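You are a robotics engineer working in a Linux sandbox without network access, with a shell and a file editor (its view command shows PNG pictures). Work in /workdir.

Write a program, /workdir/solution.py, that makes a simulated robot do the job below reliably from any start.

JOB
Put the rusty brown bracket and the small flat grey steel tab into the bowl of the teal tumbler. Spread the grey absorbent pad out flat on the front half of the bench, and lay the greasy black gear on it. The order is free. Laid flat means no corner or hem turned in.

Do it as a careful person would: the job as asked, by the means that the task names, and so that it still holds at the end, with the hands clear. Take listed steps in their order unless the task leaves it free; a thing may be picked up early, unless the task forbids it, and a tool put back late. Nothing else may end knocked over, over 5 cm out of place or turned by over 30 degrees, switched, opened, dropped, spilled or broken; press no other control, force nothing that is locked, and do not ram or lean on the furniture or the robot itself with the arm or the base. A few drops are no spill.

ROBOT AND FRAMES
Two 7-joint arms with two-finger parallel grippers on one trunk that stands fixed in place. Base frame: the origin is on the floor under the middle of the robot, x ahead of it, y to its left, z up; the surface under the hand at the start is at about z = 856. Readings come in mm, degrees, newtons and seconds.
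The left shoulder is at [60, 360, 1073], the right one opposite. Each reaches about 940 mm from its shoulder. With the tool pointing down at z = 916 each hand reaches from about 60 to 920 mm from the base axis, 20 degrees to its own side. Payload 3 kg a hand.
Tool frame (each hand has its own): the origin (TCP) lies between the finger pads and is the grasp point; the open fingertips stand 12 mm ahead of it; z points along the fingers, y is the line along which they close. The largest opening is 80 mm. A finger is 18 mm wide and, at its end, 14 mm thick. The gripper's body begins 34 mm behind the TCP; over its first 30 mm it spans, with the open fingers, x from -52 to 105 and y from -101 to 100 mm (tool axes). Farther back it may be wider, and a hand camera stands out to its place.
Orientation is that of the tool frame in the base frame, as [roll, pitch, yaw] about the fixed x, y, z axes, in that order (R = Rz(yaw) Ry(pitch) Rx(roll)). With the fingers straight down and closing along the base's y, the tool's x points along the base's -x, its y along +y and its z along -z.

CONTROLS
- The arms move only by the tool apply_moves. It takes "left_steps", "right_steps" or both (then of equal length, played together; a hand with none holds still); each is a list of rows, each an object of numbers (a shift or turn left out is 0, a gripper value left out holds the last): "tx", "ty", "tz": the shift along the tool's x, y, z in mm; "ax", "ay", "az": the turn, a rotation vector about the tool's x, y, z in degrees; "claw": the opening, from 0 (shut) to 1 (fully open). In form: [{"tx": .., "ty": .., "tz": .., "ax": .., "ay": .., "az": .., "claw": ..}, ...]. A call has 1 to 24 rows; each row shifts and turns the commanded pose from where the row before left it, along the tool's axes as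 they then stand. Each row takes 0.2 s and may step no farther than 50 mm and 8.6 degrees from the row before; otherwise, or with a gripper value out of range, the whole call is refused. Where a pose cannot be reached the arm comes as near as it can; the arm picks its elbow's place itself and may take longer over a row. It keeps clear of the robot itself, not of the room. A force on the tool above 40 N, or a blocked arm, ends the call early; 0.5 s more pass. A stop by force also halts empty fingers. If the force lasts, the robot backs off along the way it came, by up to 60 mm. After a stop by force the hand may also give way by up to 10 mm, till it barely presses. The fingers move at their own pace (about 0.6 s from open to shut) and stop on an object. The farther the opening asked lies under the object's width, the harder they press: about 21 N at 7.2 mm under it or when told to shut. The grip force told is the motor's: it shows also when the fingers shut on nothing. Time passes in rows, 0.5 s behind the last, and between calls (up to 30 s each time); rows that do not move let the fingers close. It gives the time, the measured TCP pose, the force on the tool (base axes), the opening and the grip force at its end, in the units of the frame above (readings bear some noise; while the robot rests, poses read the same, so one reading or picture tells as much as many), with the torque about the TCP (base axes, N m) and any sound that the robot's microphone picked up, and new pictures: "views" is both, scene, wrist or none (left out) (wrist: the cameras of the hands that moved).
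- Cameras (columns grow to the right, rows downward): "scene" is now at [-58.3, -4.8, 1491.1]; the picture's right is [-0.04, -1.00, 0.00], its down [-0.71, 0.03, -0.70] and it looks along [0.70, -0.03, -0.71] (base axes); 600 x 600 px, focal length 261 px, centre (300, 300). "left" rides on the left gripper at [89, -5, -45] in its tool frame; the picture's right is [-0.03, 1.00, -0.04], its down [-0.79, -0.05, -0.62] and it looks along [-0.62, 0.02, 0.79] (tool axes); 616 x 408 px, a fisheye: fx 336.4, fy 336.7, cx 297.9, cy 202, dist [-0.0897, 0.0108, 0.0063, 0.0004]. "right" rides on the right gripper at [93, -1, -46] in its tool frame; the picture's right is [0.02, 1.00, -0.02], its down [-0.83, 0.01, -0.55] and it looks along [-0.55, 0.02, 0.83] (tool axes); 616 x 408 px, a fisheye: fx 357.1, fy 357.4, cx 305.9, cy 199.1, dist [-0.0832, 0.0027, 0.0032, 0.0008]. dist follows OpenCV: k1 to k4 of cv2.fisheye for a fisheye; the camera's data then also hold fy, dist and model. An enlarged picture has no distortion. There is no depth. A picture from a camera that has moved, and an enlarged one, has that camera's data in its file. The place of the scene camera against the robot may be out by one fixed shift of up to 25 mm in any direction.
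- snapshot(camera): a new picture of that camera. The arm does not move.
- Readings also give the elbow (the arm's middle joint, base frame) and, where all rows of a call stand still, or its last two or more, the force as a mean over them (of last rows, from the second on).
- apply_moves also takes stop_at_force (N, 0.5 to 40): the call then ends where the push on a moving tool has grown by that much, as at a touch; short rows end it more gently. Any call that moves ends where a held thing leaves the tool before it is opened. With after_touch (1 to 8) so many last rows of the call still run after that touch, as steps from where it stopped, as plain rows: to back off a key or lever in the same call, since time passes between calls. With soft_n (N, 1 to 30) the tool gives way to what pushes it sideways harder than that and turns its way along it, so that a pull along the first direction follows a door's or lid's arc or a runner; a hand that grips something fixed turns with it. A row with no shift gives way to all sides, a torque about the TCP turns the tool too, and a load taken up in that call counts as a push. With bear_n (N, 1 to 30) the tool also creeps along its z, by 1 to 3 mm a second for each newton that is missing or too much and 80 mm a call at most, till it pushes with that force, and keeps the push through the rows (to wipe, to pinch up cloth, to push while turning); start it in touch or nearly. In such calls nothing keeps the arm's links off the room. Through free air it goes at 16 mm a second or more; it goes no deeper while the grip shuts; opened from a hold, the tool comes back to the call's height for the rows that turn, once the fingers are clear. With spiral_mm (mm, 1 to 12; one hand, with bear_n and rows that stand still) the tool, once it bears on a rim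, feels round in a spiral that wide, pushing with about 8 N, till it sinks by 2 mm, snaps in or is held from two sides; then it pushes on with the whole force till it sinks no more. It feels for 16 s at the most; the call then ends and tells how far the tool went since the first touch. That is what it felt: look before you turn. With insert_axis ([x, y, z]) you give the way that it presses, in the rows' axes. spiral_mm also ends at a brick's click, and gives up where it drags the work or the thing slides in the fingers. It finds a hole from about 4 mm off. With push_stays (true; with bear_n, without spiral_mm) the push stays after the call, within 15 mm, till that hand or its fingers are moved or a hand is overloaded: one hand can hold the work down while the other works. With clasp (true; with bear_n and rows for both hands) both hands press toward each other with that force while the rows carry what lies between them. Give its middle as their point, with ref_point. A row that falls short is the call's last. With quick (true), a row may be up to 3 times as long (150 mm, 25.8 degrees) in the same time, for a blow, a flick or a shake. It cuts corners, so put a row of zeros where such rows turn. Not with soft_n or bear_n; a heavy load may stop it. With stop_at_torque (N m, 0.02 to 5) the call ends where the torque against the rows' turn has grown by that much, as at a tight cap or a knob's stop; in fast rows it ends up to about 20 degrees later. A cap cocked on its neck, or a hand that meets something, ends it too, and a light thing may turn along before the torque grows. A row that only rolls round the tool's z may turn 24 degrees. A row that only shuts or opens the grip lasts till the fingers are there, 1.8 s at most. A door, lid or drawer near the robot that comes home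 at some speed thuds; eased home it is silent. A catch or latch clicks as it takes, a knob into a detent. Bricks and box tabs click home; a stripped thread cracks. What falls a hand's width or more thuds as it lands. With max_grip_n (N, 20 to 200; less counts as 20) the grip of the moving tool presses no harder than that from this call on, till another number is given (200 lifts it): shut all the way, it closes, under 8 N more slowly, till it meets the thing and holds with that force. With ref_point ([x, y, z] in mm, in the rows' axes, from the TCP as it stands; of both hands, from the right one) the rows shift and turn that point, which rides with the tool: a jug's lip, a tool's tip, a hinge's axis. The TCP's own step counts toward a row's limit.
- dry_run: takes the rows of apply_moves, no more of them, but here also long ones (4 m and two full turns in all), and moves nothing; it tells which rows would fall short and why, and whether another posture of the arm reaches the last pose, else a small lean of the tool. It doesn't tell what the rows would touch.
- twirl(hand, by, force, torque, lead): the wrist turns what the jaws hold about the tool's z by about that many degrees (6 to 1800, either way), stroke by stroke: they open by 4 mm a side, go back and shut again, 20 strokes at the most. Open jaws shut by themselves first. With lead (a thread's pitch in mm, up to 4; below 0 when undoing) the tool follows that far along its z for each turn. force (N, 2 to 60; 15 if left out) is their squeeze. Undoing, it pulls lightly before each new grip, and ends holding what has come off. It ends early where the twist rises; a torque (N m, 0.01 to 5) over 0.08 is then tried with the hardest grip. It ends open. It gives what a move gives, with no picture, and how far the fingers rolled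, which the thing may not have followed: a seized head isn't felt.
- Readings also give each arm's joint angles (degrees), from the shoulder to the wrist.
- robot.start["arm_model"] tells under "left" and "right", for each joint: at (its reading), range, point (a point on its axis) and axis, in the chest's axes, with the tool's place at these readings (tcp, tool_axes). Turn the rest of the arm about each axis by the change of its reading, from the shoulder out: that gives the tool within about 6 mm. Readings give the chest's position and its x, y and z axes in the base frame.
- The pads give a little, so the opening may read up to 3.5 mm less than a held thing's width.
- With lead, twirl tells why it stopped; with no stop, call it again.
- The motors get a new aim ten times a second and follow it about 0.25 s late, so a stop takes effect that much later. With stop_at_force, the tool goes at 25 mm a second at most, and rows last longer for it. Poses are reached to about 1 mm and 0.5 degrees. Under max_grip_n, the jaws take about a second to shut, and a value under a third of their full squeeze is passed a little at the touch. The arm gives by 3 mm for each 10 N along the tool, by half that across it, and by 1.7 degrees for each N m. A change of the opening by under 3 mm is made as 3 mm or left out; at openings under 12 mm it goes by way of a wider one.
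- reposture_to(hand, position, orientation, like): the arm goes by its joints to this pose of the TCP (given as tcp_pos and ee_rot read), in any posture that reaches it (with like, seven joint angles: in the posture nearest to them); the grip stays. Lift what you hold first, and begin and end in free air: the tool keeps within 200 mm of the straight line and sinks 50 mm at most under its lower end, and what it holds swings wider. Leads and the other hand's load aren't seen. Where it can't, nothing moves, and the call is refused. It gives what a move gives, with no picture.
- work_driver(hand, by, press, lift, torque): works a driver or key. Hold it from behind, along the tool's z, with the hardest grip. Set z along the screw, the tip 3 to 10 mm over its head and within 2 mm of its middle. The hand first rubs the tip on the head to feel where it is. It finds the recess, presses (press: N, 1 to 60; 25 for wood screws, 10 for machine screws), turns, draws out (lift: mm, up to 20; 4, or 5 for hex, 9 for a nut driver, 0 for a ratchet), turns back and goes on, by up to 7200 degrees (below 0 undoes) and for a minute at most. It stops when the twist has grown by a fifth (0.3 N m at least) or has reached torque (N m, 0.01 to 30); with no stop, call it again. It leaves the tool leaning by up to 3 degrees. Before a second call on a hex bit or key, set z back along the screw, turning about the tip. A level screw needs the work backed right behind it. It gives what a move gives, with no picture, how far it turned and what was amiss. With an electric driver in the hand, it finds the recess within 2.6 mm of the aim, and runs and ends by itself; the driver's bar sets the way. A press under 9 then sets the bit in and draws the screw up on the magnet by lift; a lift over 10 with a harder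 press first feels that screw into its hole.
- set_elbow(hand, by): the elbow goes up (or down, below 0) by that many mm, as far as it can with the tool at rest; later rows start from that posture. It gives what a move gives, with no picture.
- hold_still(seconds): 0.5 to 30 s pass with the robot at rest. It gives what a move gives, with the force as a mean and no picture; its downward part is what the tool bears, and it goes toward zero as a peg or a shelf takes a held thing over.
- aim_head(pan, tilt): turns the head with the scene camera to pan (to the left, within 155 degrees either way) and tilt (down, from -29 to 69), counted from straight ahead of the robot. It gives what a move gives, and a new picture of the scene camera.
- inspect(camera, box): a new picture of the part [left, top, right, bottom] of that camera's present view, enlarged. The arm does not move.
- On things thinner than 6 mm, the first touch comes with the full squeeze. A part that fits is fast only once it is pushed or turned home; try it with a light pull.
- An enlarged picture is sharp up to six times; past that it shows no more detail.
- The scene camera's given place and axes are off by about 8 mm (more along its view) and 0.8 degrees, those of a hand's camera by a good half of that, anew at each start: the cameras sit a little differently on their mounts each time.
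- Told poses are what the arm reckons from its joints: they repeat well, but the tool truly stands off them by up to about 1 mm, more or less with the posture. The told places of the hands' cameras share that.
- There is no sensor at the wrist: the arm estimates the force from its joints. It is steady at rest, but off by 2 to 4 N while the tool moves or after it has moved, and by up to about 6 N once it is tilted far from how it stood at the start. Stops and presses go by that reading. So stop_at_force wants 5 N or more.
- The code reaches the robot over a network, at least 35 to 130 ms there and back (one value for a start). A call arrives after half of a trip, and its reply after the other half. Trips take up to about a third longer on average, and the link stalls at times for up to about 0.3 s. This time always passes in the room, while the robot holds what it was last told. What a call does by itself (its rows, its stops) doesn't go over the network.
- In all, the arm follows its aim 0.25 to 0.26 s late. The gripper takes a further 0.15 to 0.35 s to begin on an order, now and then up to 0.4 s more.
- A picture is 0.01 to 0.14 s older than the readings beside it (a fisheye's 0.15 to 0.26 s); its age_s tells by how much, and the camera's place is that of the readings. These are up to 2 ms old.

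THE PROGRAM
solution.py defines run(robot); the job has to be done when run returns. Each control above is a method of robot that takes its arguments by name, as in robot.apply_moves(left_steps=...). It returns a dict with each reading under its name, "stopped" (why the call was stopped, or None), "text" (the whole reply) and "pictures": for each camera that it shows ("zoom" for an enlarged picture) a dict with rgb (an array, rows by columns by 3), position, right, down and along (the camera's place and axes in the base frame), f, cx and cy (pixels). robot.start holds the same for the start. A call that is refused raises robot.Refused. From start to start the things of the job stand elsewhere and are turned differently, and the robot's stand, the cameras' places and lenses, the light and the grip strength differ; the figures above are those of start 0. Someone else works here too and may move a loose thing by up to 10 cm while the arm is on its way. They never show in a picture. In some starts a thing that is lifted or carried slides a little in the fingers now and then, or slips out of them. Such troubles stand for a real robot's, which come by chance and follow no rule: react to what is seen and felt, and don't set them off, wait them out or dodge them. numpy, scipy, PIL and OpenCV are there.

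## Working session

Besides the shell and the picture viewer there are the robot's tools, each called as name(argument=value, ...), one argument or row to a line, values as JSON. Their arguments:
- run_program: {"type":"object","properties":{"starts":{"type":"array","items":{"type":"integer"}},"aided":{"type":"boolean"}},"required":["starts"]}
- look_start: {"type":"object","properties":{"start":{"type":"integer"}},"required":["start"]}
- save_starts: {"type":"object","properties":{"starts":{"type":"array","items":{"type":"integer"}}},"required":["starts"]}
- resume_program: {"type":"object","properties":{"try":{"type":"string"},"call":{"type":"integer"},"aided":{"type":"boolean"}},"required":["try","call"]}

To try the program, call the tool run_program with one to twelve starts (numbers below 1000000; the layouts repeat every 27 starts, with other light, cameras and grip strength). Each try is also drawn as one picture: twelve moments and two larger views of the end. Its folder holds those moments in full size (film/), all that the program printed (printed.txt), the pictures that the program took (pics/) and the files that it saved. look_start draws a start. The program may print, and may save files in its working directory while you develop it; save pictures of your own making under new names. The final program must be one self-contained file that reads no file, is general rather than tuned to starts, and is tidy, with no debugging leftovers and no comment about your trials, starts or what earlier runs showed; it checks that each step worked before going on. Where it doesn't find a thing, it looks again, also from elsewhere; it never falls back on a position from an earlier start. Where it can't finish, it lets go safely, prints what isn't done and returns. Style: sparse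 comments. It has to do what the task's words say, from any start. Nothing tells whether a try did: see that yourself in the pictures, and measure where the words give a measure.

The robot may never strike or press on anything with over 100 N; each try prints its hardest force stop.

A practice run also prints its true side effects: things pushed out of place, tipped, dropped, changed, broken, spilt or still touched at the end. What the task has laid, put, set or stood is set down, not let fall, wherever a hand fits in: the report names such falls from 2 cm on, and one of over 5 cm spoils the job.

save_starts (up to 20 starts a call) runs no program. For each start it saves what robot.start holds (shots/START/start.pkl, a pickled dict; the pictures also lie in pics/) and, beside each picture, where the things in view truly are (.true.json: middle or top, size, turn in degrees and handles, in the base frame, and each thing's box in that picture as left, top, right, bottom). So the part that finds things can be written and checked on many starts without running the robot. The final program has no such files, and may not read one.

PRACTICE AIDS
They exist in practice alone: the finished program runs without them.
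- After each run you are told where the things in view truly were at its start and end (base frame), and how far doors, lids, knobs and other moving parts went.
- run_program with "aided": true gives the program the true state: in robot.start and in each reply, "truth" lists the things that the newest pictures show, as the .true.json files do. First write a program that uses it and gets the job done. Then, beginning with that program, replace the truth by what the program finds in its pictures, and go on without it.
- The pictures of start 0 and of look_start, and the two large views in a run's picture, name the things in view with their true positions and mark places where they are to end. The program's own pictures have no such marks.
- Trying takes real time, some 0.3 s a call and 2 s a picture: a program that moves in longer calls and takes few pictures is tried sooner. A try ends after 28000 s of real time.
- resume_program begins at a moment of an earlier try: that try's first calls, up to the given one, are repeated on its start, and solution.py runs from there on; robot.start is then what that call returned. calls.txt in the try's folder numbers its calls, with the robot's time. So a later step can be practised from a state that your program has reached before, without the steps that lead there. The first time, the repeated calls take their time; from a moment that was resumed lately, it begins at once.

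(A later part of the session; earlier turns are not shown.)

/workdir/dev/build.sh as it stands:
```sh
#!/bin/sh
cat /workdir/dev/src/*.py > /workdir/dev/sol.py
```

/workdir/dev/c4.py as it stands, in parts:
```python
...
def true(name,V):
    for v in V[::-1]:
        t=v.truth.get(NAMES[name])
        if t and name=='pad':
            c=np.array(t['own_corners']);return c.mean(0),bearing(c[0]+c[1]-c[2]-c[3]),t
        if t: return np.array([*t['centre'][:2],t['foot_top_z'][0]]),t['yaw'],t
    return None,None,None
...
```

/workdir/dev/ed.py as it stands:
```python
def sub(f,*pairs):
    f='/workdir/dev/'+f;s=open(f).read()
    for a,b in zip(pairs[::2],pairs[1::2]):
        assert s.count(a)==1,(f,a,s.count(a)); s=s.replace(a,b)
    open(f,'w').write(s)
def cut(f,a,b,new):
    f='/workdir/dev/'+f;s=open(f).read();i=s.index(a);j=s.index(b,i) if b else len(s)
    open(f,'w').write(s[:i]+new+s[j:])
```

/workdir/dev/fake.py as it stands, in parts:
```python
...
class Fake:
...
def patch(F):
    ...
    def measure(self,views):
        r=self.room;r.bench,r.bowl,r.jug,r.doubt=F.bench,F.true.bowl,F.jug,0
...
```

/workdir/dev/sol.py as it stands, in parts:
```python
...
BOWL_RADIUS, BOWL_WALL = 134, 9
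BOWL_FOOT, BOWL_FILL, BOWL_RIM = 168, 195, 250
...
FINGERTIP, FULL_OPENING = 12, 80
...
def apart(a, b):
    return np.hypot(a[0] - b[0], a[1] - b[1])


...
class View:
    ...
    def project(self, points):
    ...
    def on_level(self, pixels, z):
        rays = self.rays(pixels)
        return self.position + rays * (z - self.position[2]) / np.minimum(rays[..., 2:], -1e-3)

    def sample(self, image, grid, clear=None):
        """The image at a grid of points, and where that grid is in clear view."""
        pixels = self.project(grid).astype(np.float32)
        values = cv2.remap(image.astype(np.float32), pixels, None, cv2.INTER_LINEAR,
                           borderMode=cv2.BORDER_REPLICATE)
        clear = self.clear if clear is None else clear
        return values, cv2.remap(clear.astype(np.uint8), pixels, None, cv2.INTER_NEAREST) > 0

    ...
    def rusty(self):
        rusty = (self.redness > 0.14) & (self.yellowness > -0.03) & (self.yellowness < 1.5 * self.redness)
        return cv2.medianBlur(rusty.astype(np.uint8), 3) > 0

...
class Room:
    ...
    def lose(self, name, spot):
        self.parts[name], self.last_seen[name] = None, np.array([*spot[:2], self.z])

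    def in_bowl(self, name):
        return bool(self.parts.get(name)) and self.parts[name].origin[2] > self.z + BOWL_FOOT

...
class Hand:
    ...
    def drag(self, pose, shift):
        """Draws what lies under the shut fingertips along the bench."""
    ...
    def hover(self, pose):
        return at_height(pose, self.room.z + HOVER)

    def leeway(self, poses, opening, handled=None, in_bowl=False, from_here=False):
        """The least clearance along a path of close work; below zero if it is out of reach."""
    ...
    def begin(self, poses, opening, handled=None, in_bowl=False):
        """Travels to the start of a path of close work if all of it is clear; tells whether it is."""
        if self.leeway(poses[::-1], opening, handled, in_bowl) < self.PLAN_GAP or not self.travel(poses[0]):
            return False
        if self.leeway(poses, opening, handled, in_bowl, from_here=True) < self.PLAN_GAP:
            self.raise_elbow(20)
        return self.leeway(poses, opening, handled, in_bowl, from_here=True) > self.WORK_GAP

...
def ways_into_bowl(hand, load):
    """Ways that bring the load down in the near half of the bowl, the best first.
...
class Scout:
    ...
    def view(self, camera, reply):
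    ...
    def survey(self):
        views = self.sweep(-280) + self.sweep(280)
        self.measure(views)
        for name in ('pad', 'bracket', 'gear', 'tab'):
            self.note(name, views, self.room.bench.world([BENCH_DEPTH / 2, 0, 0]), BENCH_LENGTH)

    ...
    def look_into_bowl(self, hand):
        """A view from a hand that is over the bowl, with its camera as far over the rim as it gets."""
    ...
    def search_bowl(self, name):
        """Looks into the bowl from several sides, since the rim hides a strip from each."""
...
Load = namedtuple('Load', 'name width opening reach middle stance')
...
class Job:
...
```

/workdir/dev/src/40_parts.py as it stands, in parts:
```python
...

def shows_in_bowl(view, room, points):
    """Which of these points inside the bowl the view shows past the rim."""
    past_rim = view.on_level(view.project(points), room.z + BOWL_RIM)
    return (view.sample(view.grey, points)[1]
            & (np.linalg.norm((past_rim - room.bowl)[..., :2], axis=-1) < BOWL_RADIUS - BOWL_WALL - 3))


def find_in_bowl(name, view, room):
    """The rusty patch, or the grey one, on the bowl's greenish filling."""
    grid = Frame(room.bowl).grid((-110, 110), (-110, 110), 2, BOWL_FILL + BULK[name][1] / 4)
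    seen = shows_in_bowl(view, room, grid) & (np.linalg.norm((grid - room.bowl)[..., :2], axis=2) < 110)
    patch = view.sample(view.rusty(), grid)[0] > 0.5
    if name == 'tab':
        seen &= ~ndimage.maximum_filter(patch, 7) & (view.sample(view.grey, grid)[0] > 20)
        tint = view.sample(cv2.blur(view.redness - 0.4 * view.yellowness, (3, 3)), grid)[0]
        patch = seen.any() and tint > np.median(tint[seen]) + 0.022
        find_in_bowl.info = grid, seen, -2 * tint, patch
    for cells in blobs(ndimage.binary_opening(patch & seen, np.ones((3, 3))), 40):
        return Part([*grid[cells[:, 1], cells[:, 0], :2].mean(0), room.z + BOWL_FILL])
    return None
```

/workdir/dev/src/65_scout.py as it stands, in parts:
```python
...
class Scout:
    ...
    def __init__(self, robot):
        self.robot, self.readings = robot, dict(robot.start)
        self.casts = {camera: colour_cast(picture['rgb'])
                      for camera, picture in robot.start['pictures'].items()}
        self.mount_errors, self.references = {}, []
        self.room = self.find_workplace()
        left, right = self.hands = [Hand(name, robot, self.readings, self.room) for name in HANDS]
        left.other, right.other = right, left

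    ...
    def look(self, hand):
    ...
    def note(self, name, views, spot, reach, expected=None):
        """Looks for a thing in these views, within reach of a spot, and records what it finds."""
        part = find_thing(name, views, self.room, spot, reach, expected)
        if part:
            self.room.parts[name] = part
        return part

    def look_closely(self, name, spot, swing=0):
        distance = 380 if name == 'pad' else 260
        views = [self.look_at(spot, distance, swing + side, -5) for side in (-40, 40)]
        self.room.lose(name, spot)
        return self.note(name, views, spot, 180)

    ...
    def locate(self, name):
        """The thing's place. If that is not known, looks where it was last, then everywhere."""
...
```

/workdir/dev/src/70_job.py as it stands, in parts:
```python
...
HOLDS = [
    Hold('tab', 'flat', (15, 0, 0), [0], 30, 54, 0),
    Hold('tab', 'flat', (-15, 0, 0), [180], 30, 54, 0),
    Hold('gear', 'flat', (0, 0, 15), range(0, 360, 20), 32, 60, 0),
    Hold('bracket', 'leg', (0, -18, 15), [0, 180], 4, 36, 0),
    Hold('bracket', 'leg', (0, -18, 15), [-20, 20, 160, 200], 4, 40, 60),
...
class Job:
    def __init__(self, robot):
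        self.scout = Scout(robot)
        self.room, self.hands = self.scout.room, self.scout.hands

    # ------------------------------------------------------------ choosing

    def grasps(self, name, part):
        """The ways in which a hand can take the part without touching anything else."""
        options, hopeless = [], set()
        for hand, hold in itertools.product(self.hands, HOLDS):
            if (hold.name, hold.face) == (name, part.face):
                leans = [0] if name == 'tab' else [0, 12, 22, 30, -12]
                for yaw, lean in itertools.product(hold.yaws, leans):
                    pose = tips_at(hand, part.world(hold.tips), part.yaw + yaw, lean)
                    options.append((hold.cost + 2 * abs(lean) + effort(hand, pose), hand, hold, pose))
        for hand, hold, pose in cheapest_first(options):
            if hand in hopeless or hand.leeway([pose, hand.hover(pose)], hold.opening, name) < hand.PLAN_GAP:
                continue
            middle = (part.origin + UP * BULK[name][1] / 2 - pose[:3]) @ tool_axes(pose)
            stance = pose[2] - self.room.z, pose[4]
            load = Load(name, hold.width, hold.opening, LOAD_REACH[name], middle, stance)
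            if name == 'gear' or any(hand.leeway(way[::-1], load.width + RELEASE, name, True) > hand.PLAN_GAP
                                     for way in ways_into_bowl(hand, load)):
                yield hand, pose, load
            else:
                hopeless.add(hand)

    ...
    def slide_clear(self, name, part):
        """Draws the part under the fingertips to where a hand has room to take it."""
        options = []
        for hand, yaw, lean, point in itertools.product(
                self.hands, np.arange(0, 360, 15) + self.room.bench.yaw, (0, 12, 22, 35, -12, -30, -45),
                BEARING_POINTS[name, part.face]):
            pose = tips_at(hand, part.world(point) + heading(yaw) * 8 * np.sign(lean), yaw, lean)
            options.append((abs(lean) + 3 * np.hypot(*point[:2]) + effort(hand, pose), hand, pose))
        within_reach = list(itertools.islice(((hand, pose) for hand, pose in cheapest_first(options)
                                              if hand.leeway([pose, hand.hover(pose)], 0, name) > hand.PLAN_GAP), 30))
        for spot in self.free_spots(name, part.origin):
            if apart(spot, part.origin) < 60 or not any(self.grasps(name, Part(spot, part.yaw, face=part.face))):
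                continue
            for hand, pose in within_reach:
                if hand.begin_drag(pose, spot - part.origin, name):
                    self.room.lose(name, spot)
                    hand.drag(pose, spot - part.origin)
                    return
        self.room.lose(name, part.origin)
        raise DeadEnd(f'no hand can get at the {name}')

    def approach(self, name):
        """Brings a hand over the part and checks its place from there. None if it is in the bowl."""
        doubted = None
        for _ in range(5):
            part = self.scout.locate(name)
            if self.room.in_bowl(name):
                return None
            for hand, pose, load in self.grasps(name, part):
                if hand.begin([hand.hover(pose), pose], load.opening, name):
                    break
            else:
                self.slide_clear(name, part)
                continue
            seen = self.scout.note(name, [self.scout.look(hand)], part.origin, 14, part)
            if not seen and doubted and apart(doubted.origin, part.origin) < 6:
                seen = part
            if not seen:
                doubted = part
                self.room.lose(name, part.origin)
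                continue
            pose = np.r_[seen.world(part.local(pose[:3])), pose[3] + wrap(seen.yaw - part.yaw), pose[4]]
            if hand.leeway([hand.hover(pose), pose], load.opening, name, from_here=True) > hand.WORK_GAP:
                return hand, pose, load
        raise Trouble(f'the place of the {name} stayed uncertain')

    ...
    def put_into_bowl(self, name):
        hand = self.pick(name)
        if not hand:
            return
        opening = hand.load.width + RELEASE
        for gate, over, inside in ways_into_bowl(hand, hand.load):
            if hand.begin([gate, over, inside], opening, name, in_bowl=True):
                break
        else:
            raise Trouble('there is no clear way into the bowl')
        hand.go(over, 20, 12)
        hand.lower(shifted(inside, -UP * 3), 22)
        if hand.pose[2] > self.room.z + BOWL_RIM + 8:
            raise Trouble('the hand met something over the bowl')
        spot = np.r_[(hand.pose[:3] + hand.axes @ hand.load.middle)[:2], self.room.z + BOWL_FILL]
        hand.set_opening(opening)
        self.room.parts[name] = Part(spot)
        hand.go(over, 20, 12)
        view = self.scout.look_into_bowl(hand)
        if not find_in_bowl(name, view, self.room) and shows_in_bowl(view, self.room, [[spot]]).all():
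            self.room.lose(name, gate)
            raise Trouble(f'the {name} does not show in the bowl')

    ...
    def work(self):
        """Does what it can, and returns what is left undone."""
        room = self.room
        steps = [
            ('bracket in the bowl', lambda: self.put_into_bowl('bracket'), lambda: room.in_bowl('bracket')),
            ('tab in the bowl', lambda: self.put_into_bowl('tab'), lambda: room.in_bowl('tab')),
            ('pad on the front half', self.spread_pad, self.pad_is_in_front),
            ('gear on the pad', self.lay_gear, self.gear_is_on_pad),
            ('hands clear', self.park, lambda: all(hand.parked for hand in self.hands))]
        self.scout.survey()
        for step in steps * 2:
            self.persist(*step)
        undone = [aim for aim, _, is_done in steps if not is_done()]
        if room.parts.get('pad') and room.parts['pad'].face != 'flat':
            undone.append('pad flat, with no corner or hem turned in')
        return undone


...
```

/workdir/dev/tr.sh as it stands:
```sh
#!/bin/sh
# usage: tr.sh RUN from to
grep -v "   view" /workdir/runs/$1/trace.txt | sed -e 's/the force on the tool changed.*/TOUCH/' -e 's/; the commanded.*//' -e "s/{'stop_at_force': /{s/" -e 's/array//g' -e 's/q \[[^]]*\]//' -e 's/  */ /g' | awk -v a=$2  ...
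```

View /workdir/runs/021_start8/film.png

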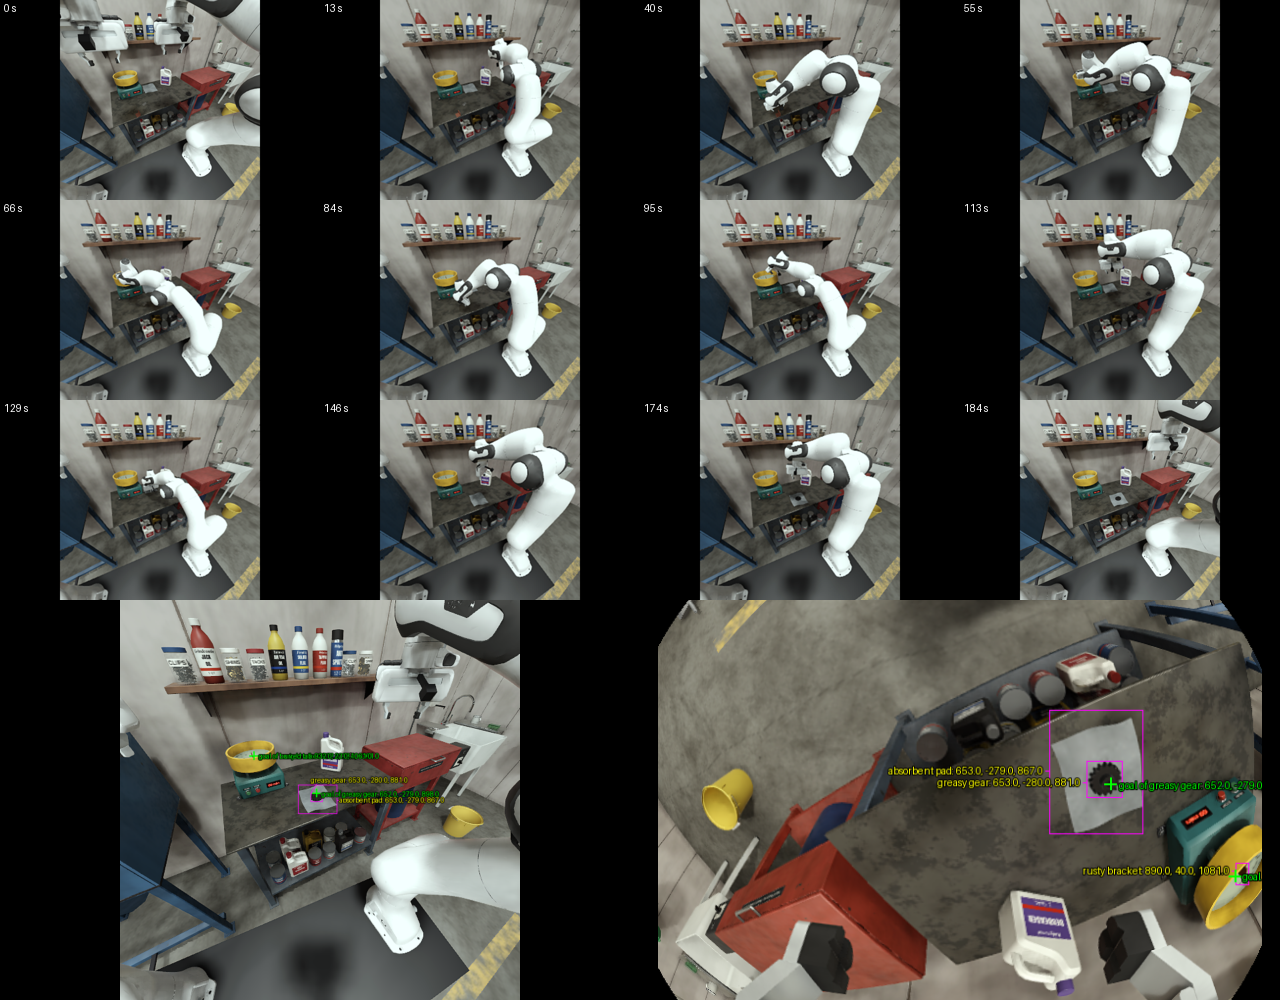

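```bash
cd /workdir/dev && export PYTHONDONTWRITEBYTECODE=1 OMP_NUM_THREADS=1 && cat > l1.py <<'EOF'
from fake import *
for n in range(27):
    F=Fake(n);patch(F);J=Job(F);J.scout.measure([]);out=[]
    for h in J.hands:
        t=time.time()
        for load in (None,Load('tab',30,54,43,np.array([15,0,10.]),(12,0))):
            out.append(next((int(w[2][4]) for w in ways_into_bowl(h,load) if h.leeway(w[::-1],42,'tab',True)>h.PLAN_GAP),None))
        out.append(round(time.time()-t,1))
    print(n,F.true.bowl,out,flush=True)
EOF
timeout 500 python l1.py
```

```text
0 [798. 285. 856.] [16, 16, 0.2, 51, 51, 5.4]
1 [804. 650. 865.] [16, 16, 0.2, None, None, 5.2]
2 [927.  26. 857.] [31, 36, 1.1, 41, 41, 1.7]
3 [908. 188. 861.] [16, 16, 0.2, None, None, 5.7]
4 [796. 684. 869.] [16, 16, 0.2, None, None, 4.9]
5 [768. 626. 867.] [16, 16, 0.2, None, None, 4.8]
6 [807. 657. 861.] [16, 16, 0.2, None, None, 4.9]
7 [776. 492. 853.] [16, 16, 0.2, None, None, 4.8]
8 [932.  23. 866.] [36, 36, 1.4, 41, 46, 2.4]
9 [810. 584. 864.] [16, 16, 0.2, None, None, 4.0]
10 [855. 117. 861.] [16, 16, 0.1, 31, 36, 0.8]
11 [780. 668. 865.] [16, 16, 0.2, None, None, 3.4]
12 [891. 158. 853.] [16, 16, 0.1, 46, 51, 3.1]
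13 [941. -76. 858.] [51, 51, 3.2, 31, 31, 0.7]
14 [906. 471. 861.] [16, 16, 0.1, None, None, 3.5]
15 [861. 563. 855.] [16, 16, 0.1, None, None, 3.0]
16 [ 937. -145.  857.] [None, None, 4.0, 26, 26, 0.3]
17 [844. 148. 866.] [16, 16, 0.1, 36, 36, 0.7]
18 [809. 607. 851.] [16, 16, 0.1, None, None, 3.2]
19 [899. -16. 854.] [31, 31, 0.5, 26, 26, 0.4]
20 [835. 594. 864.] [16, 16, 0.1, None, None, 2.9]
21 [871. 526. 853.] [16, 16, 0.2, None, None, 3.5]
22 [891. 177. 862.] [16, 16, 0.1, 56, 56, 4.1]
23 [ 663. -668.  855.] [None, None, 3.1, 16, 16, 0.1]
24 [912.  20. 866.] [31, 31, 0.5, 36, 36, 0.8]
25 [820. 225. 852.] [16, 16, 0.1, 41, 46, 1.5]
26 [810. 587. 869.] [16, 16, 0.1, None, None, 3.7]
```

```bash
cd /workdir/dev && export PYTHONDONTWRITEBYTECODE=1 OMP_NUM_THREADS=1 && cat > e1.py <<'EOF'
from ed import *
sub('src/70_job.py','''        self.room, self.hands = self.scout.room, self.scout.hands

    # ------------------------------------------------------------ choosing
''','''        self.room, self.hands = self.scout.room, self.scout.hands
        self.scout.survey()
        self.bowl_hands = self.hands_for_bowl()

    # ------------------------------------------------------------ choosing

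    def hands_for_bowl(self):
        """The hands that get deepest into the bowl, which are those that need to lean least."""
        leans = [next((way[-1][4] for way in ways_into_bowl(hand, None)
                       if hand.leeway(way[::-1], FULL_OPENING / 2, in_bowl=True) > hand.PLAN_GAP), np.inf)
                 for hand in self.hands]
        return [hand for hand, lean in zip(self.hands, leans) if lean <= max(min(leans), 30)]
''','''        for hand, hold in itertools.product(self.hands, HOLDS):''','''        for hand, hold in itertools.product(self.hands if name == 'gear' else self.bowl_hands, HOLDS):''',
'''        self.scout.survey()
        for step in steps * 2:''','''        for step in steps * 2:''',
'''        view = self.scout.look_into_bowl(hand)
        if not find_in_bowl(name, view, self.room) and shows_in_bowl(view, self.room, [[spot]]).all():
''','''        if not (find_in_bowl(name, self.scout.look_into_bowl(hand), self.room) or self.scout.search_bowl(name)):
''')
cut('src/40_parts.py','def shows_in_bowl','def find_in_bowl','')
sub('src/40_parts.py','''    seen = shows_in_bowl(view, room, grid) & (np.linalg.norm((grid - room.bowl)[..., :2], axis=2) < 110)
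    patch = view.sample(view.rusty(), grid)[0] > 0.5
''','''    at_rim = view.on_level(view.project(grid), room.z + BOWL_RIM)
    rust, seen = view.sample(view.rusty(), grid)
    for points, radius in ((grid, 110), (at_rim, BOWL_RADIUS - BOWL_WALL - 3)):
        seen &= np.linalg.norm((points - room.bowl)[..., :2], axis=2) < radius
    patch = rust > 0.5
''')
EOF
python e1.py; ./build.sh; (timeout 570 python fake.py j2 0 1 2 3 4 5 6 7 8 9 10 11 12 > c1.txt 2>&1 &) ; timeout 570 python fake.py j2 13 14 15 16 17 18 19 20 21 22 23 24 25 26 > c2.txt 2>&1; sleep 3; cat c1.txt c2.txt | cut -c1-40,105-250
```

```text
0 The job is done.
    cpu 4 sim 184 calls 82 pics 21 q3 2415] l:bracket4/0 > 16[-48. -24.] slide l:tab29/0 > 16[-49.  58.] slide r:gear32/0 > 0
1 The job is done.
    cpu 3 sim 150 calls 69 pics 19 q3 695] l:bracket4/0 > 16[-28. -46.] l:tab29/0 > 16[-72.  22.] slide l:gear32/0 > 0
2 The job is done.
    cpu 4 sim 181 calls 85 pics 22 q3 2515] l:bracket4/0 > 31[-51. -27.] l:tab29/0 > 36[-45.  61.] r:gear32/0 > 0 slide r:gear32/0 > 0
3 The job is done.
    cpu 7 sim 197 calls 95 pics 24 q3 215] l:bracket4/0 > 16[-30.  45.] slide l:tab29/0 > 16[-78. -31.] r:gear32/0 > 0 slide r:gear32/0 > 0
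4 The job is done.
    cpu 5 sim 181 calls 80 pics 21 q3 812 -15] l:bracket4/0 > 16[-28. -46.] slide l:tab29/0 > 16[-72.  22.] slide l:gear32/0 > 0 ^
5 The job is done.
    cpu 3 sim 161 calls 69 pics 19 q3 45-15] l:bracket4/0 > 16[-50.  20.] l:tab29/0 > 16[-49. -68.] slide l:gear32/0 > 0 ^
6 The job is done.
    cpu 3 sim 157 calls 69 pics 19 q3 27 -15] l:bracket4/0 > 16[-50.  19.] l:tab29/0 > 16[-47. -69.] slide l:gear32/0 > 0
7 The job is done.
    cpu 4 sim 159 calls 73 pics 19 q3 22] l:bracket50/12 > 16[-58.  -9.] l:tab29/0 > 21[-33.  77.] slide r:gear32/30 > 30
8 The job is done.
    cpu 5 sim 158 calls 71 pics 19 q3 3715] l:bracket4/0 > 31[-63. -17.] l:tab29/0 > 41[-27.  61.] slide r:gear32/0 > 0
9 The job is done.
    cpu 4 sim 156 calls 69 pics 19 q3 415] l:bracket4/0 > 16[-31. -44.] l:tab29/0 > 16[-70.  28.] slide l:gear32/0 > 0
10 The job is done.
    cpu 3 sim 155 calls 70 pics 19 q3 315] l:bracket4/0 > 16[-49. -21.] l:tab29/0 > 16[-46.  60.] slide r:gear32/0 > 0
11 The job is done.
    cpu 6 sim 165 calls 72 pics 19 q3 1615] l:bracket4/0 > 16[-29. -45.] l:tab29/0 > 16[-71.  25.] slide l:gear32/0 > 0
13 The job is done.
    cpu 5 sim 159 calls 70 pics 19 q3 31 -15] r:bracket4/0 > 31[-45.  22.] r:tab29/0 > 36[-38. -56.] slide r:gear32/0 > 0
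14 The job is done.
    cpu 3 sim 158 calls 71 pics 19 q3 42 -15] l:bracket4/0 > 16[-49.  22.] l:tab29/0 > 16[-51. -66.] slide l:gear32/0 > 0
15 The job is done.
    cpu 4 sim 152 calls 68 pics 19 q3 14 -15] l:bracket4/0 > 16[-50.  19.] l:tab29/0 > 16[-48. -69.] slide l:gear32/0 > 0 ^
16 The job is done.
    cpu 4 sim 156 calls 70 pics 19 q3 30-15] r:bracket4/0 > 26[-47.  17.] r:tab29/0 > 26[-43. -71.] slide r:gear32/0 > 0
17 The job is done.
    cpu 2 sim 157 calls 71 pics 19 q3 3115] l:bracket50/12 > 16[-54. -22.] l:tab29/0 > 16[-50.  67.] slide r:gear32/0 > 0
18 The job is done.
    cpu 4 sim 179 calls 79 pics 21 q3 385] l:bracket4/0 > 16[-49.  21.] slide l:tab29/0 > 16[-45. -60.] slide l:gear32/0 > 0
19 The job is done.
    cpu 3 sim 167 calls 79 pics 21 q3 345] r:bracket4/0 > 26[-25. -45.] slide r:tab29/0 > 26[-78.  28.] slide r:gear32/0 > 0
20 The job is done.
    cpu 3 sim 153 calls 68 pics 19 q3 275] l:bracket4/0 > 16[-49.  21.] l:tab29/0 > 16[-46. -60.] slide l:gear32/0 > 0
21 The job is done.
    cpu 3 sim 156 calls 68 pics 19 q3 15-15] l:bracket4/0 > 16[-50.  20.] l:tab29/0 > 16[-49. -68.] slide l:gear32/0 > 0 ^
22 The job is done.
    cpu 3 sim 154 calls 70 pics 19 q3 2515] l:bracket4/0 > 16[-35.  40.] l:tab29/0 > 16[-67. -35.] slide r:gear32/0 > 0
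23 The job is done.
    cpu 5 sim 188 calls 80 pics 21 q3 640 -15] r:bracket4/12 > 16[-37. -43.] ^ slide ^ r:tab29/0 > 16[-67.  34.] slide ^ r:gear32/0 > 0
24 The job is done.
    cpu 5 sim 181 calls 83 pics 21 q3 235] l:bracket4/0 > 26[-34.  58.] slide l:tab29/0 > 31[-71. -27.] slide r:gear32/0 > 0
25 The job is done.
    cpu 3 sim 157 calls 70 pics 19 q3 2615] l:bracket4/0 > 16[-49. -23.] l:tab29/0 > 16[-47.  59.] slide r:gear32/0 > 0
26 The job is done.
    cpu 4 sim 161 calls 70 pics 19 q3 48 -15] l:bracket4/0 > 16[-50.  20.] l:tab29/0 > 16[-49. -68.] slide l:gear32/0 > 0
```

```bash
cd /workdir/dev && ./tr.sh 021_start16 70 250
```

```text
70.8 r 4 [398.1 245.6 354.9] [32. 26.1] F [0.8 0.2 1.3] w 16.1 
72.6 r 3 [398.2 245.7 354.8] [32. 26.1] F [ 0.4 -0.2 1.8] w 79.7 
73.3 r 1 {'views': 'wrist'} [398.2 245.7 354.8] [32. 26.1] F [ 0.5 -0.1 1.8] w 79.7 
 bowl bracket 10 [437.4 254.3 195. ] TRUE [445.2 257.2 194.9]
79.4 r 6 [285.3 175.6 354.8] [31.9 26.3] F [ 0.8 -0.9 -0.3] w 79.7 
81.0 r 4 [253.3 261. 267.1] [26.5 21.9] F [ 0.6 -0.4 -1.4] w 79.7 
83.0 r 6 [285.8 383. 89.6] [15.1 21.9] F [ 0.9 -1. 1. ] w 79.7 
84.8 r 3 [285.9 382.9 89.6] [15.1 21.9] F [ 0.9 -0.9 0.7] w 0.0 
86.2 r 4 [286. 383.6 48. ] [15.1 22.1] F [-0.4 -2.3 0.7] w 0.0 
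87.9 r 6 {s8} [284.8 383.3 24.6] [15.1 22.1] F [0.2 0. 0.4] w 0.0 
90.2 r 13 {s6} [284.6 383.5 14.5] [15.1 21.9] F [ 1.4 -1.5 1.6] w 0.0 ['stopped in row 8 (right hand): TOUCH
92.4 r 8 {'bear_n': 6, 'insert_axis': [0.37298778257580895, 0.004858117066894801, 0.9278235353491232]} [229.2 406.7 14.6] [14.8 22.1] F [ 3.8 -4.6 4.9] w 0.0 
93.9 r 5 [227.5 408.2 86.5] [14.8 21.9] F [ 0.7 -1.3 -0.3] w 0.0 
96.6 r 10 [232.8 406.5 188.5] [-39.9 -5.3] F [ 0.9 -0.2 -0.7] w 0.0 
98.5 r 3 [232.9 406.4 188.7] [-39.8 -5.3] F [ 0.9 -0.2 -0.7] w 80.0 
99.3 r 1 {'views': 'wrist'} [232.9 406.4 188.7] [-39.8 -5.3] F [ 0.7 -0.2 -0.7] w 80.0 
102.6 r 13 [232.6 393. 188.2] [39.6 -5. ] F [-0.5 -1. 0.3] w 80.0 
103.4 r 1 {'views': 'wrist'} [232.5 393.1 188.2] [39.6 -5. ] F [-0.7 -0.8 0.3] w 80.0 
 note tab [11, 12] 180 (([299. , 460.9, 0. ]), 148, ([0., 0.]), 'flat', np.float64(0.74)) ERR (([ 0.8, -1. , 0.1]), 0)
108.4 r 5 [257.2 408.1 122.1] [30.1 18.4] F [-0.5 -0.7 0.8] w 80.0 
110.2 r 6 [302. 460.7 89.4] [ 0. 22.3] F [ 0.5 0. -0.2] w 80.0 
112.0 r 3 [301.9 460.8 89.8] [ 0. 22.3] F [ 0.6 -0.7 -0.3] w 0.0 
113.4 r 4 [303.2 460.6 47.8] [-0. 21.9] F [ 0. -2.1 1.2] w 0.0 
115.2 r 6 {s8} [302. 460.8 24.3] [-0. 21.9] F [0.6 1.7 0.5] w 0.0 
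117.0 r 13 {s6} [302. 461.2 17.3] [-0. 21.7] F [1.2 1. 2.5] w 0.0 ['stopped in row 6 (right hand): TOUCH
119.2 r 8 {'bear_n': 6, 'insert_axis': [0.3697467572738292, 0.004864904539146404, 0.9291198352146578]} [244.5 479.8 17.2] [ 0. 22.1] F [ 3.1 -1.2 6.2] w 0.0 
120.8 r 5 [243.3 479.8 86.1] [ 0.1 22. ] F [ 2.1 1.2 -0.9] w 0.0 
125.4 r 19 [-62.8 -91.3 514.4] [-12.9 0.1] F [-0.5 -0.3 1. ] w 0.0 
127.9 l 8 [-99.5 579.1 382.9] [ 6. -2.5] F [0.7 0.4 0.1] w 80.0 
130.7 l 10 [232.7 487.1 188.4] [-39.8 -4.8] F [ 0.1 -0.4 1.6] w 80.0 
131.4 l 1 {'views': 'wrist'} [232.5 487.1 188.3] [-39.8 -4.8] F [ 0.1 -0.4 1.4] w 80.0 
137.6 l 13 [233.1 473.5 187.8] [40. -4.9] F [-0.1 -0.4 0.2] w 80.0 
138.4 l 1 {'views': 'wrist'} [233.2 473.6 187.9] [39.9 -4.8] F [-0.1 -0.4 0.2] w 80.0 
 note tab [13, 14] 180 (([241.9, 479.9, 0. ]), 148, ([0., 0.]), 'flat', np.float64(0.82)) ERR (([ 0.4, -0.2, 0.1]), 0)
150.3 l 9 [-68.6 585.5 337.3] [28.1 -2.3] F [-0.3 0.7 -0.9] w 80.0 
152.8 l 9 [-178.8 840. 516.7] [27.2 0.1] F [0.8 1.1 1.7] w 80.0 
154.5 l 0 {'hand': 'left', 'by': 29.32536062480699} [-178.6 839.6 516.5] [27.2 0. ] F [-0.7 -0.8 -0.8] w 80.0 
159.1 r 19 [255.1 473.5 89.2] [-24.7 -0.3] F [ 0.6 -1.8 1.3] w 0.0 
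161.1 r 3 [255.1 473.5 89.5] [-24.7 -0.3] F [ 0. -1.1 1.1] w 79.7 
161.9 r 1 {'views': 'wrist'} [255.1 473.5 89.5] [-24.7 -0.3] F [ 0.1 -1.1 1. ] w 79.7 
 note tab [15] 14 (([240.7, 480.9, 0. ]), 148, ([0., 0.]), 'flat', np.float64(1.1)) ERR (([-0.7, 1. , 0.1]), 0)
163.6 r 3 [255.1 473.5 89.5] [-24.7 -0.3] F [ 0. -1.1 1. ] w 53.6 
165.0 r 4 [255. 474.7 38.3] [-25.3 0.1] F [ 0. -0.3 -0.1] w 53.6 
166.6 r 5 {s8} [254. 474.6 18.9] [-25.3 0.1] F [ 0.5 -1. 1.8] w 53.6 
168.5 r 13 {s6} [253.8 474.6 11.9] [-25.3 0. ] F [-0.2 0.6 2.8] w 53.6 ['stopped in row 7 (right hand): TOUCH
170.1 r 3 [253.8 474.7 11.9] [-25.1 0. ] F [-0.1 0.4 1.9] w 28.8 
171.8 r 6 [253.8 474.2 64.9] [-25.1 0. ] F [-0.5 1. -0.5] w 28.8 
175.7 r 3 [248.2 350.9 277.1] [-5.8 23.2] F [-0.5 0.1 0.8] w 0.0 
176.8 r 3 [248.2 351. 277.1] [-5.8 23.2] F [-0.4 0. 0.7] w 0.0 
178.6 r 3 [248.2 350.9 277.1] [-5.8 23.2] F [-0.5 0.1 0.7] w 53.6 
178.6 r 12 [248.2 350.9 277.1] [-5.8 23.2] F [-0.5 0.1 0.7] w 53.6 
180.8 r 8 [240.6 357.7 187.9] [-40.1 -5.1] F [ 0.6 -0.2 0.8] w 53.6 
182.4 r 3 [240.6 357.6 187.9] [-40.1 -5.1] F [ 0.6 -0.2 0.9] w 79.4 
183.2 r 1 {'views': 'wrist'} [240.6 357.6 187.8] [-40.1 -5.1] F [ 0.6 -0.3 0.9] w 79.4 
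186.5 r 13 [222.6 328.9 248.7] [39.9 -5.1] F [ 0.2 0.7 -1.5] w 79.4 
187.3 r 1 {'views': 'wrist'} [222.4 329.2 248.5] [39.9 -5.1] F [ 0.2 0.8 -1.6] w 79.4 
 note tab [16, 17] 180 (([252.7, 363. , 0. ]), 165, ([0., 0.]), 'flat', np.float64(0.66)) ERR (([ 0.8, -0.5, 0.1]), 0)
190.5 r 5 [252.8 363.7 89.8] [15.3 0.3] F [-0.2 -0.6 -0.9] w 79.4 
192.5 r 3 [252.8 363.6 90. ] [15.3 0.4] F [-0.2 -0.8 -0.8] w 0.0 
193.9 r 4 [252.5 362.8 44.5] [14.8 -0.2] F [-1.2 0.7 1.6] w 0.0 
195.7 r 6 {s8} [253.4 363. 21.9] [15.3 0.2] F [-0.9 -0.4 0.6] w 0.0 
197.7 r 13 {s6} [252.7 363.1 15.1] [15.1 0.1] F [0.7 0.1 1.1] w 0.0 ['stopped in row 7 (right hand): TOUCH
199.9 r 8 {'bear_n': 6, 'insert_axis': [0.001745328365898309, 1.2246063538223773e-16, 0.9999984769132879]} [201.4 400.7 14.8] [15.1 0.4] F [ 2.2 -1. 4.6] w 0.0 
201.5 r 5 [200.4 400.5 86.5] [15.1 -0.1] F [0.1 0.9 0.3] w 0.0 
203.9 r 9 [193.1 406.6 187.7] [-40. -4.9] F [-0.3 2. -2.2] w 0.0 
205.7 r 3 [193.1 406.6 187.6] [-40. -4.9] F [-0.3 1.9 -2.3] w 80.0 
206.5 r 1 {'views': 'wrist'} [193.2 406.6 187.6] [-40. -4.9] F [-0.2 1.8 -2.2] w 80.0 
209.7 r 13 [191.8 393.6 188.3] [40. -4.9] F [ 0.9 1.3 -0.7] w 80.0 
210.5 r 1 {'views': 'wrist'} [191.8 393.7 188.3] [39.9 -4.8] F [ 0.8 1.4 -0.7] w 80.0 
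 note tab [18, 19] 180 (([201.3, 400.9, 0. ]), 165, ([0., 0.]), 'flat', np.float64(0.65)) ERR (([0.5, 0.4, 0.1]), 0)
216.3 r 20 [187.4 403. 90.2] [171.8 -0.3] F [ 0.3 -1. 0.3] w 80.0 
217.1 r 1 {'views': 'wrist'} [187.4 403.1 90.1] [171.7 -0.3] F [ 0.2 -1. 0.3] w 80.0 
 note tab [20] 14 (([201.5, 400. , 0. ]), 165, ([0., 0.]), 'flat', np.float64(0.92)) ERR (([ 0.5, -0.6, 0.1]), 0)
218.6 r 3 [187.3 403.1 90.1] [172.2 -0.3] F [ 1. -0.7 1.1] w 53.9 
220.0 r 4 [186. 402. 38.1] [172.2 0.1] F [ 0.4 -0.7 2.1] w 53.9 
221.6 r 5 {s8} [186.7 401.6 18.4] [172.2 0.1] F [ 0.8 -0.1 1.5] w 53.9 
223.2 r 13 {s6} [187.1 402.4 12.4] [172.2 0.1] F [-1.3 -1.5 1.1] w 53.9 ['stopped in row 5 (right hand): TOUCH
224.8 r 3 [187.2 402.3 12.4] [172.2 0.1] F [-1.1 -1.5 0.5] w 28.8 
226.6 r 6 [186.6 402.6 64.6] [172.2 0.1] F [ 0.3 0.7 -0.8] w 28.8 
227.9 r 3 [175.3 396.4 103.2] [163.3 10.6] F [-0.5 1.4 -0.7] w 28.8 
233.3 r 24 [246.5 336.4 302.4] [-4. 26.3] F [ 1.5 0.8 -2.6] w 28.8 
234.1 r 1 [246.9 337.1 302.2] [-4. 26.3] F [ 1.8 -0.6 -2.2] w 28.8 
236.3 r 8 [384. 327.1 299.5] [-4. 25.9] F [ 1. 0.4 -0.3] w 28.8 
239.5 r 13 {s8} [398.4 325.7 246.2] [-4. 25.9] F [0. 1.4 0. ] w 28.8 
242.8 r 13 {s6} [399.7 325.9 224.9] [-4.1 25.8] F [1.7 0.3 0.1] w 28.8 ['stopped in row 13 (right hand): TOUCH
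244.4 r 3 [399.7 326. 224.9] [-4. 25.8] F [1.7 0.3 0.5] w 41.9 
245.9 r 5 [383.1 327.7 301.5] [-4.1 25.8] F [ 1.6 0.2 -1. ] w 41.9 
247.3 r 4 [363.5 328.9 345.8] [-4.1 26.3] F [ 1.4 0.7 -0.9] w 41.9 
249.1 r 3 [363.6 329. 345.6] [-4.1 26.2] F [ 1.5 0.6 -1.2] w 79.7 
249.9 r 1 {'views': 'wrist'} [363.6 329. 345.6] [-4.1 26.2] F [ 1.5 0.6 -1.3] w 79.7 
 bowl tab 21 [409.9 325.6 195. ] TRUE [394.3 326.5 194.9]
```

```bash
cd /workdir/dev && export PYTHONDONTWRITEBYTECODE=1 OMP_NUM_THREADS=1 && cat > e1.py <<'EOF'
from ed import *
cut('src/70_job.py','''        doubted = None
''','''            pose = np.r_[seen.world''','''        for _ in range(6):
            part = self.scout.locate(name)
            if self.room.in_bowl(name):
                return None
            for hand, pose, load in self.grasps(name, part):
                if hand.begin([hand.hover(pose), pose], load.opening, name):
                    break
            else:
                self.slide_clear(name, part)
                continue
            seen = self.scout.confirm(name, hand)
            if not seen:
                continue
''')
sub('src/70_job.py','''                    self.room.lose(name, spot)
                    hand.drag(pose, spot - part.origin)
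''','''                    if self.scout.confirm(name, hand):
                        self.room.lose(name, spot)
                        hand.drag(pose, spot - part.origin)
''')
sub('src/65_scout.py','''    def look_closely''','''    def confirm(self, name, hand):
        """The part as seen from just over it, or None if it has to be looked for anew.

        A place that has been found anew after such a doubt stands even if this view fails again.
        """
        part, doubted = self.room.parts[name], self.doubted.pop(name, None)
        seen = self.note(name, [self.look(hand)], part.origin, 14, part)
        if seen or (doubted and apart(doubted.origin, part.origin) < 6):
            return seen or part
        self.doubted[name] = part
        self.room.lose(name, part.origin)
        return None

    def look_closely''','''self.mount_errors, self.references = {}, []''','''self.mount_errors, self.references, self.doubted = {}, [], {}''')
EOF
python e1.py; ./build.sh; cat > m1.py <<'EOF'
import glob,pickle,numpy as np,collections
for f in sorted(glob.glob('/workdir/runs/0*/log.pkl')):
    L=pickle.load(open(f,'rb'))
    if not isinstance(L,dict) or 'views' not in L: continue
    first={};out={}
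    for i,v in enumerate(L['views']):
        for k,t in v['truth'].items():
            c=np.array(t.get('centre',t.get('top')))
            if k in first and k not in out and np.linalg.norm(c-first[k])>10: out[k]=(i,(c-first[k]).round().astype(int).tolist())
            first.setdefault(k,c)
    print(f.split('/')[3],{k.split()[-1]:v for k,v in out.items() if np.linalg.norm(v[1])<115})
EOF
timeout 300 python m1.py
```

```text
008_start23 {'tab': (11, [56, 27, 0]), 'gear': (21, [65, 59, 0])}
008_start3 {'bracket': (9, [51, -5, 0]), 'tab': (19, [-36, -61, 0]), 'gear': (36, [14, -85, 0])}
008_start7 {}
010_start0 {}
010_start13 {'tab': (11, [-57, -34, 0])}
010_start19 {'bracket': (10, [-25, -36, 0])}
010_start8 {}
011_start13 {'bracket': (10, [54, 9, 0]), 'tab': (23, [-57, -35, 0])}
011_start19 {'tab': (12, [-15, 8, 0])}
011_start2 {}
011_start24 {'tab': (15, [-58, 0, 0])}
011_start3 {'bracket': (10, [19, -27, 0]), 'tab': (14, [-34, -63, 0]), 'gear': (26, [11, -84, 0])}
011_start8 {}
019_start1 {}
019_start10 {'bracket': (10, [7, -43, 0]), 'tab': (19, [18, -6, 0])}
019_start11 {}
019_start12 {}
019_start13 {'tab': (14, [-58, -36, 0])}
019_start14 {}
019_start4 {'tab': (11, [-99, 8, 0])}
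019_start5 {}
019_start6 {}
019_start7 {}
019_start8 {'tab': (12, [42, -14, 0])}
019_start9 {'gear': (16, [50, -75, 0])}
021_start0 {}
021_start10 {}
021_start15 {}
021_start16 {'tab': (11, [12, 85, 0])}
021_start17 {}
021_start18 {'bracket': (9, [1, 62, 0]), 'tab': (14, [-61, 6, 0])}
021_start19 {'bracket': (10, [55, -29, 5]), 'gear': (22, [46, 20, 0])}
021_start2 {}
021_start20 {}
021_start21 {'gear': (22, [27, 66, 0])}
021_start3 {'tab': (14, [-47, 55, 0]), 'gear': (24, [11, -84, 0])}
021_start8 {}
```

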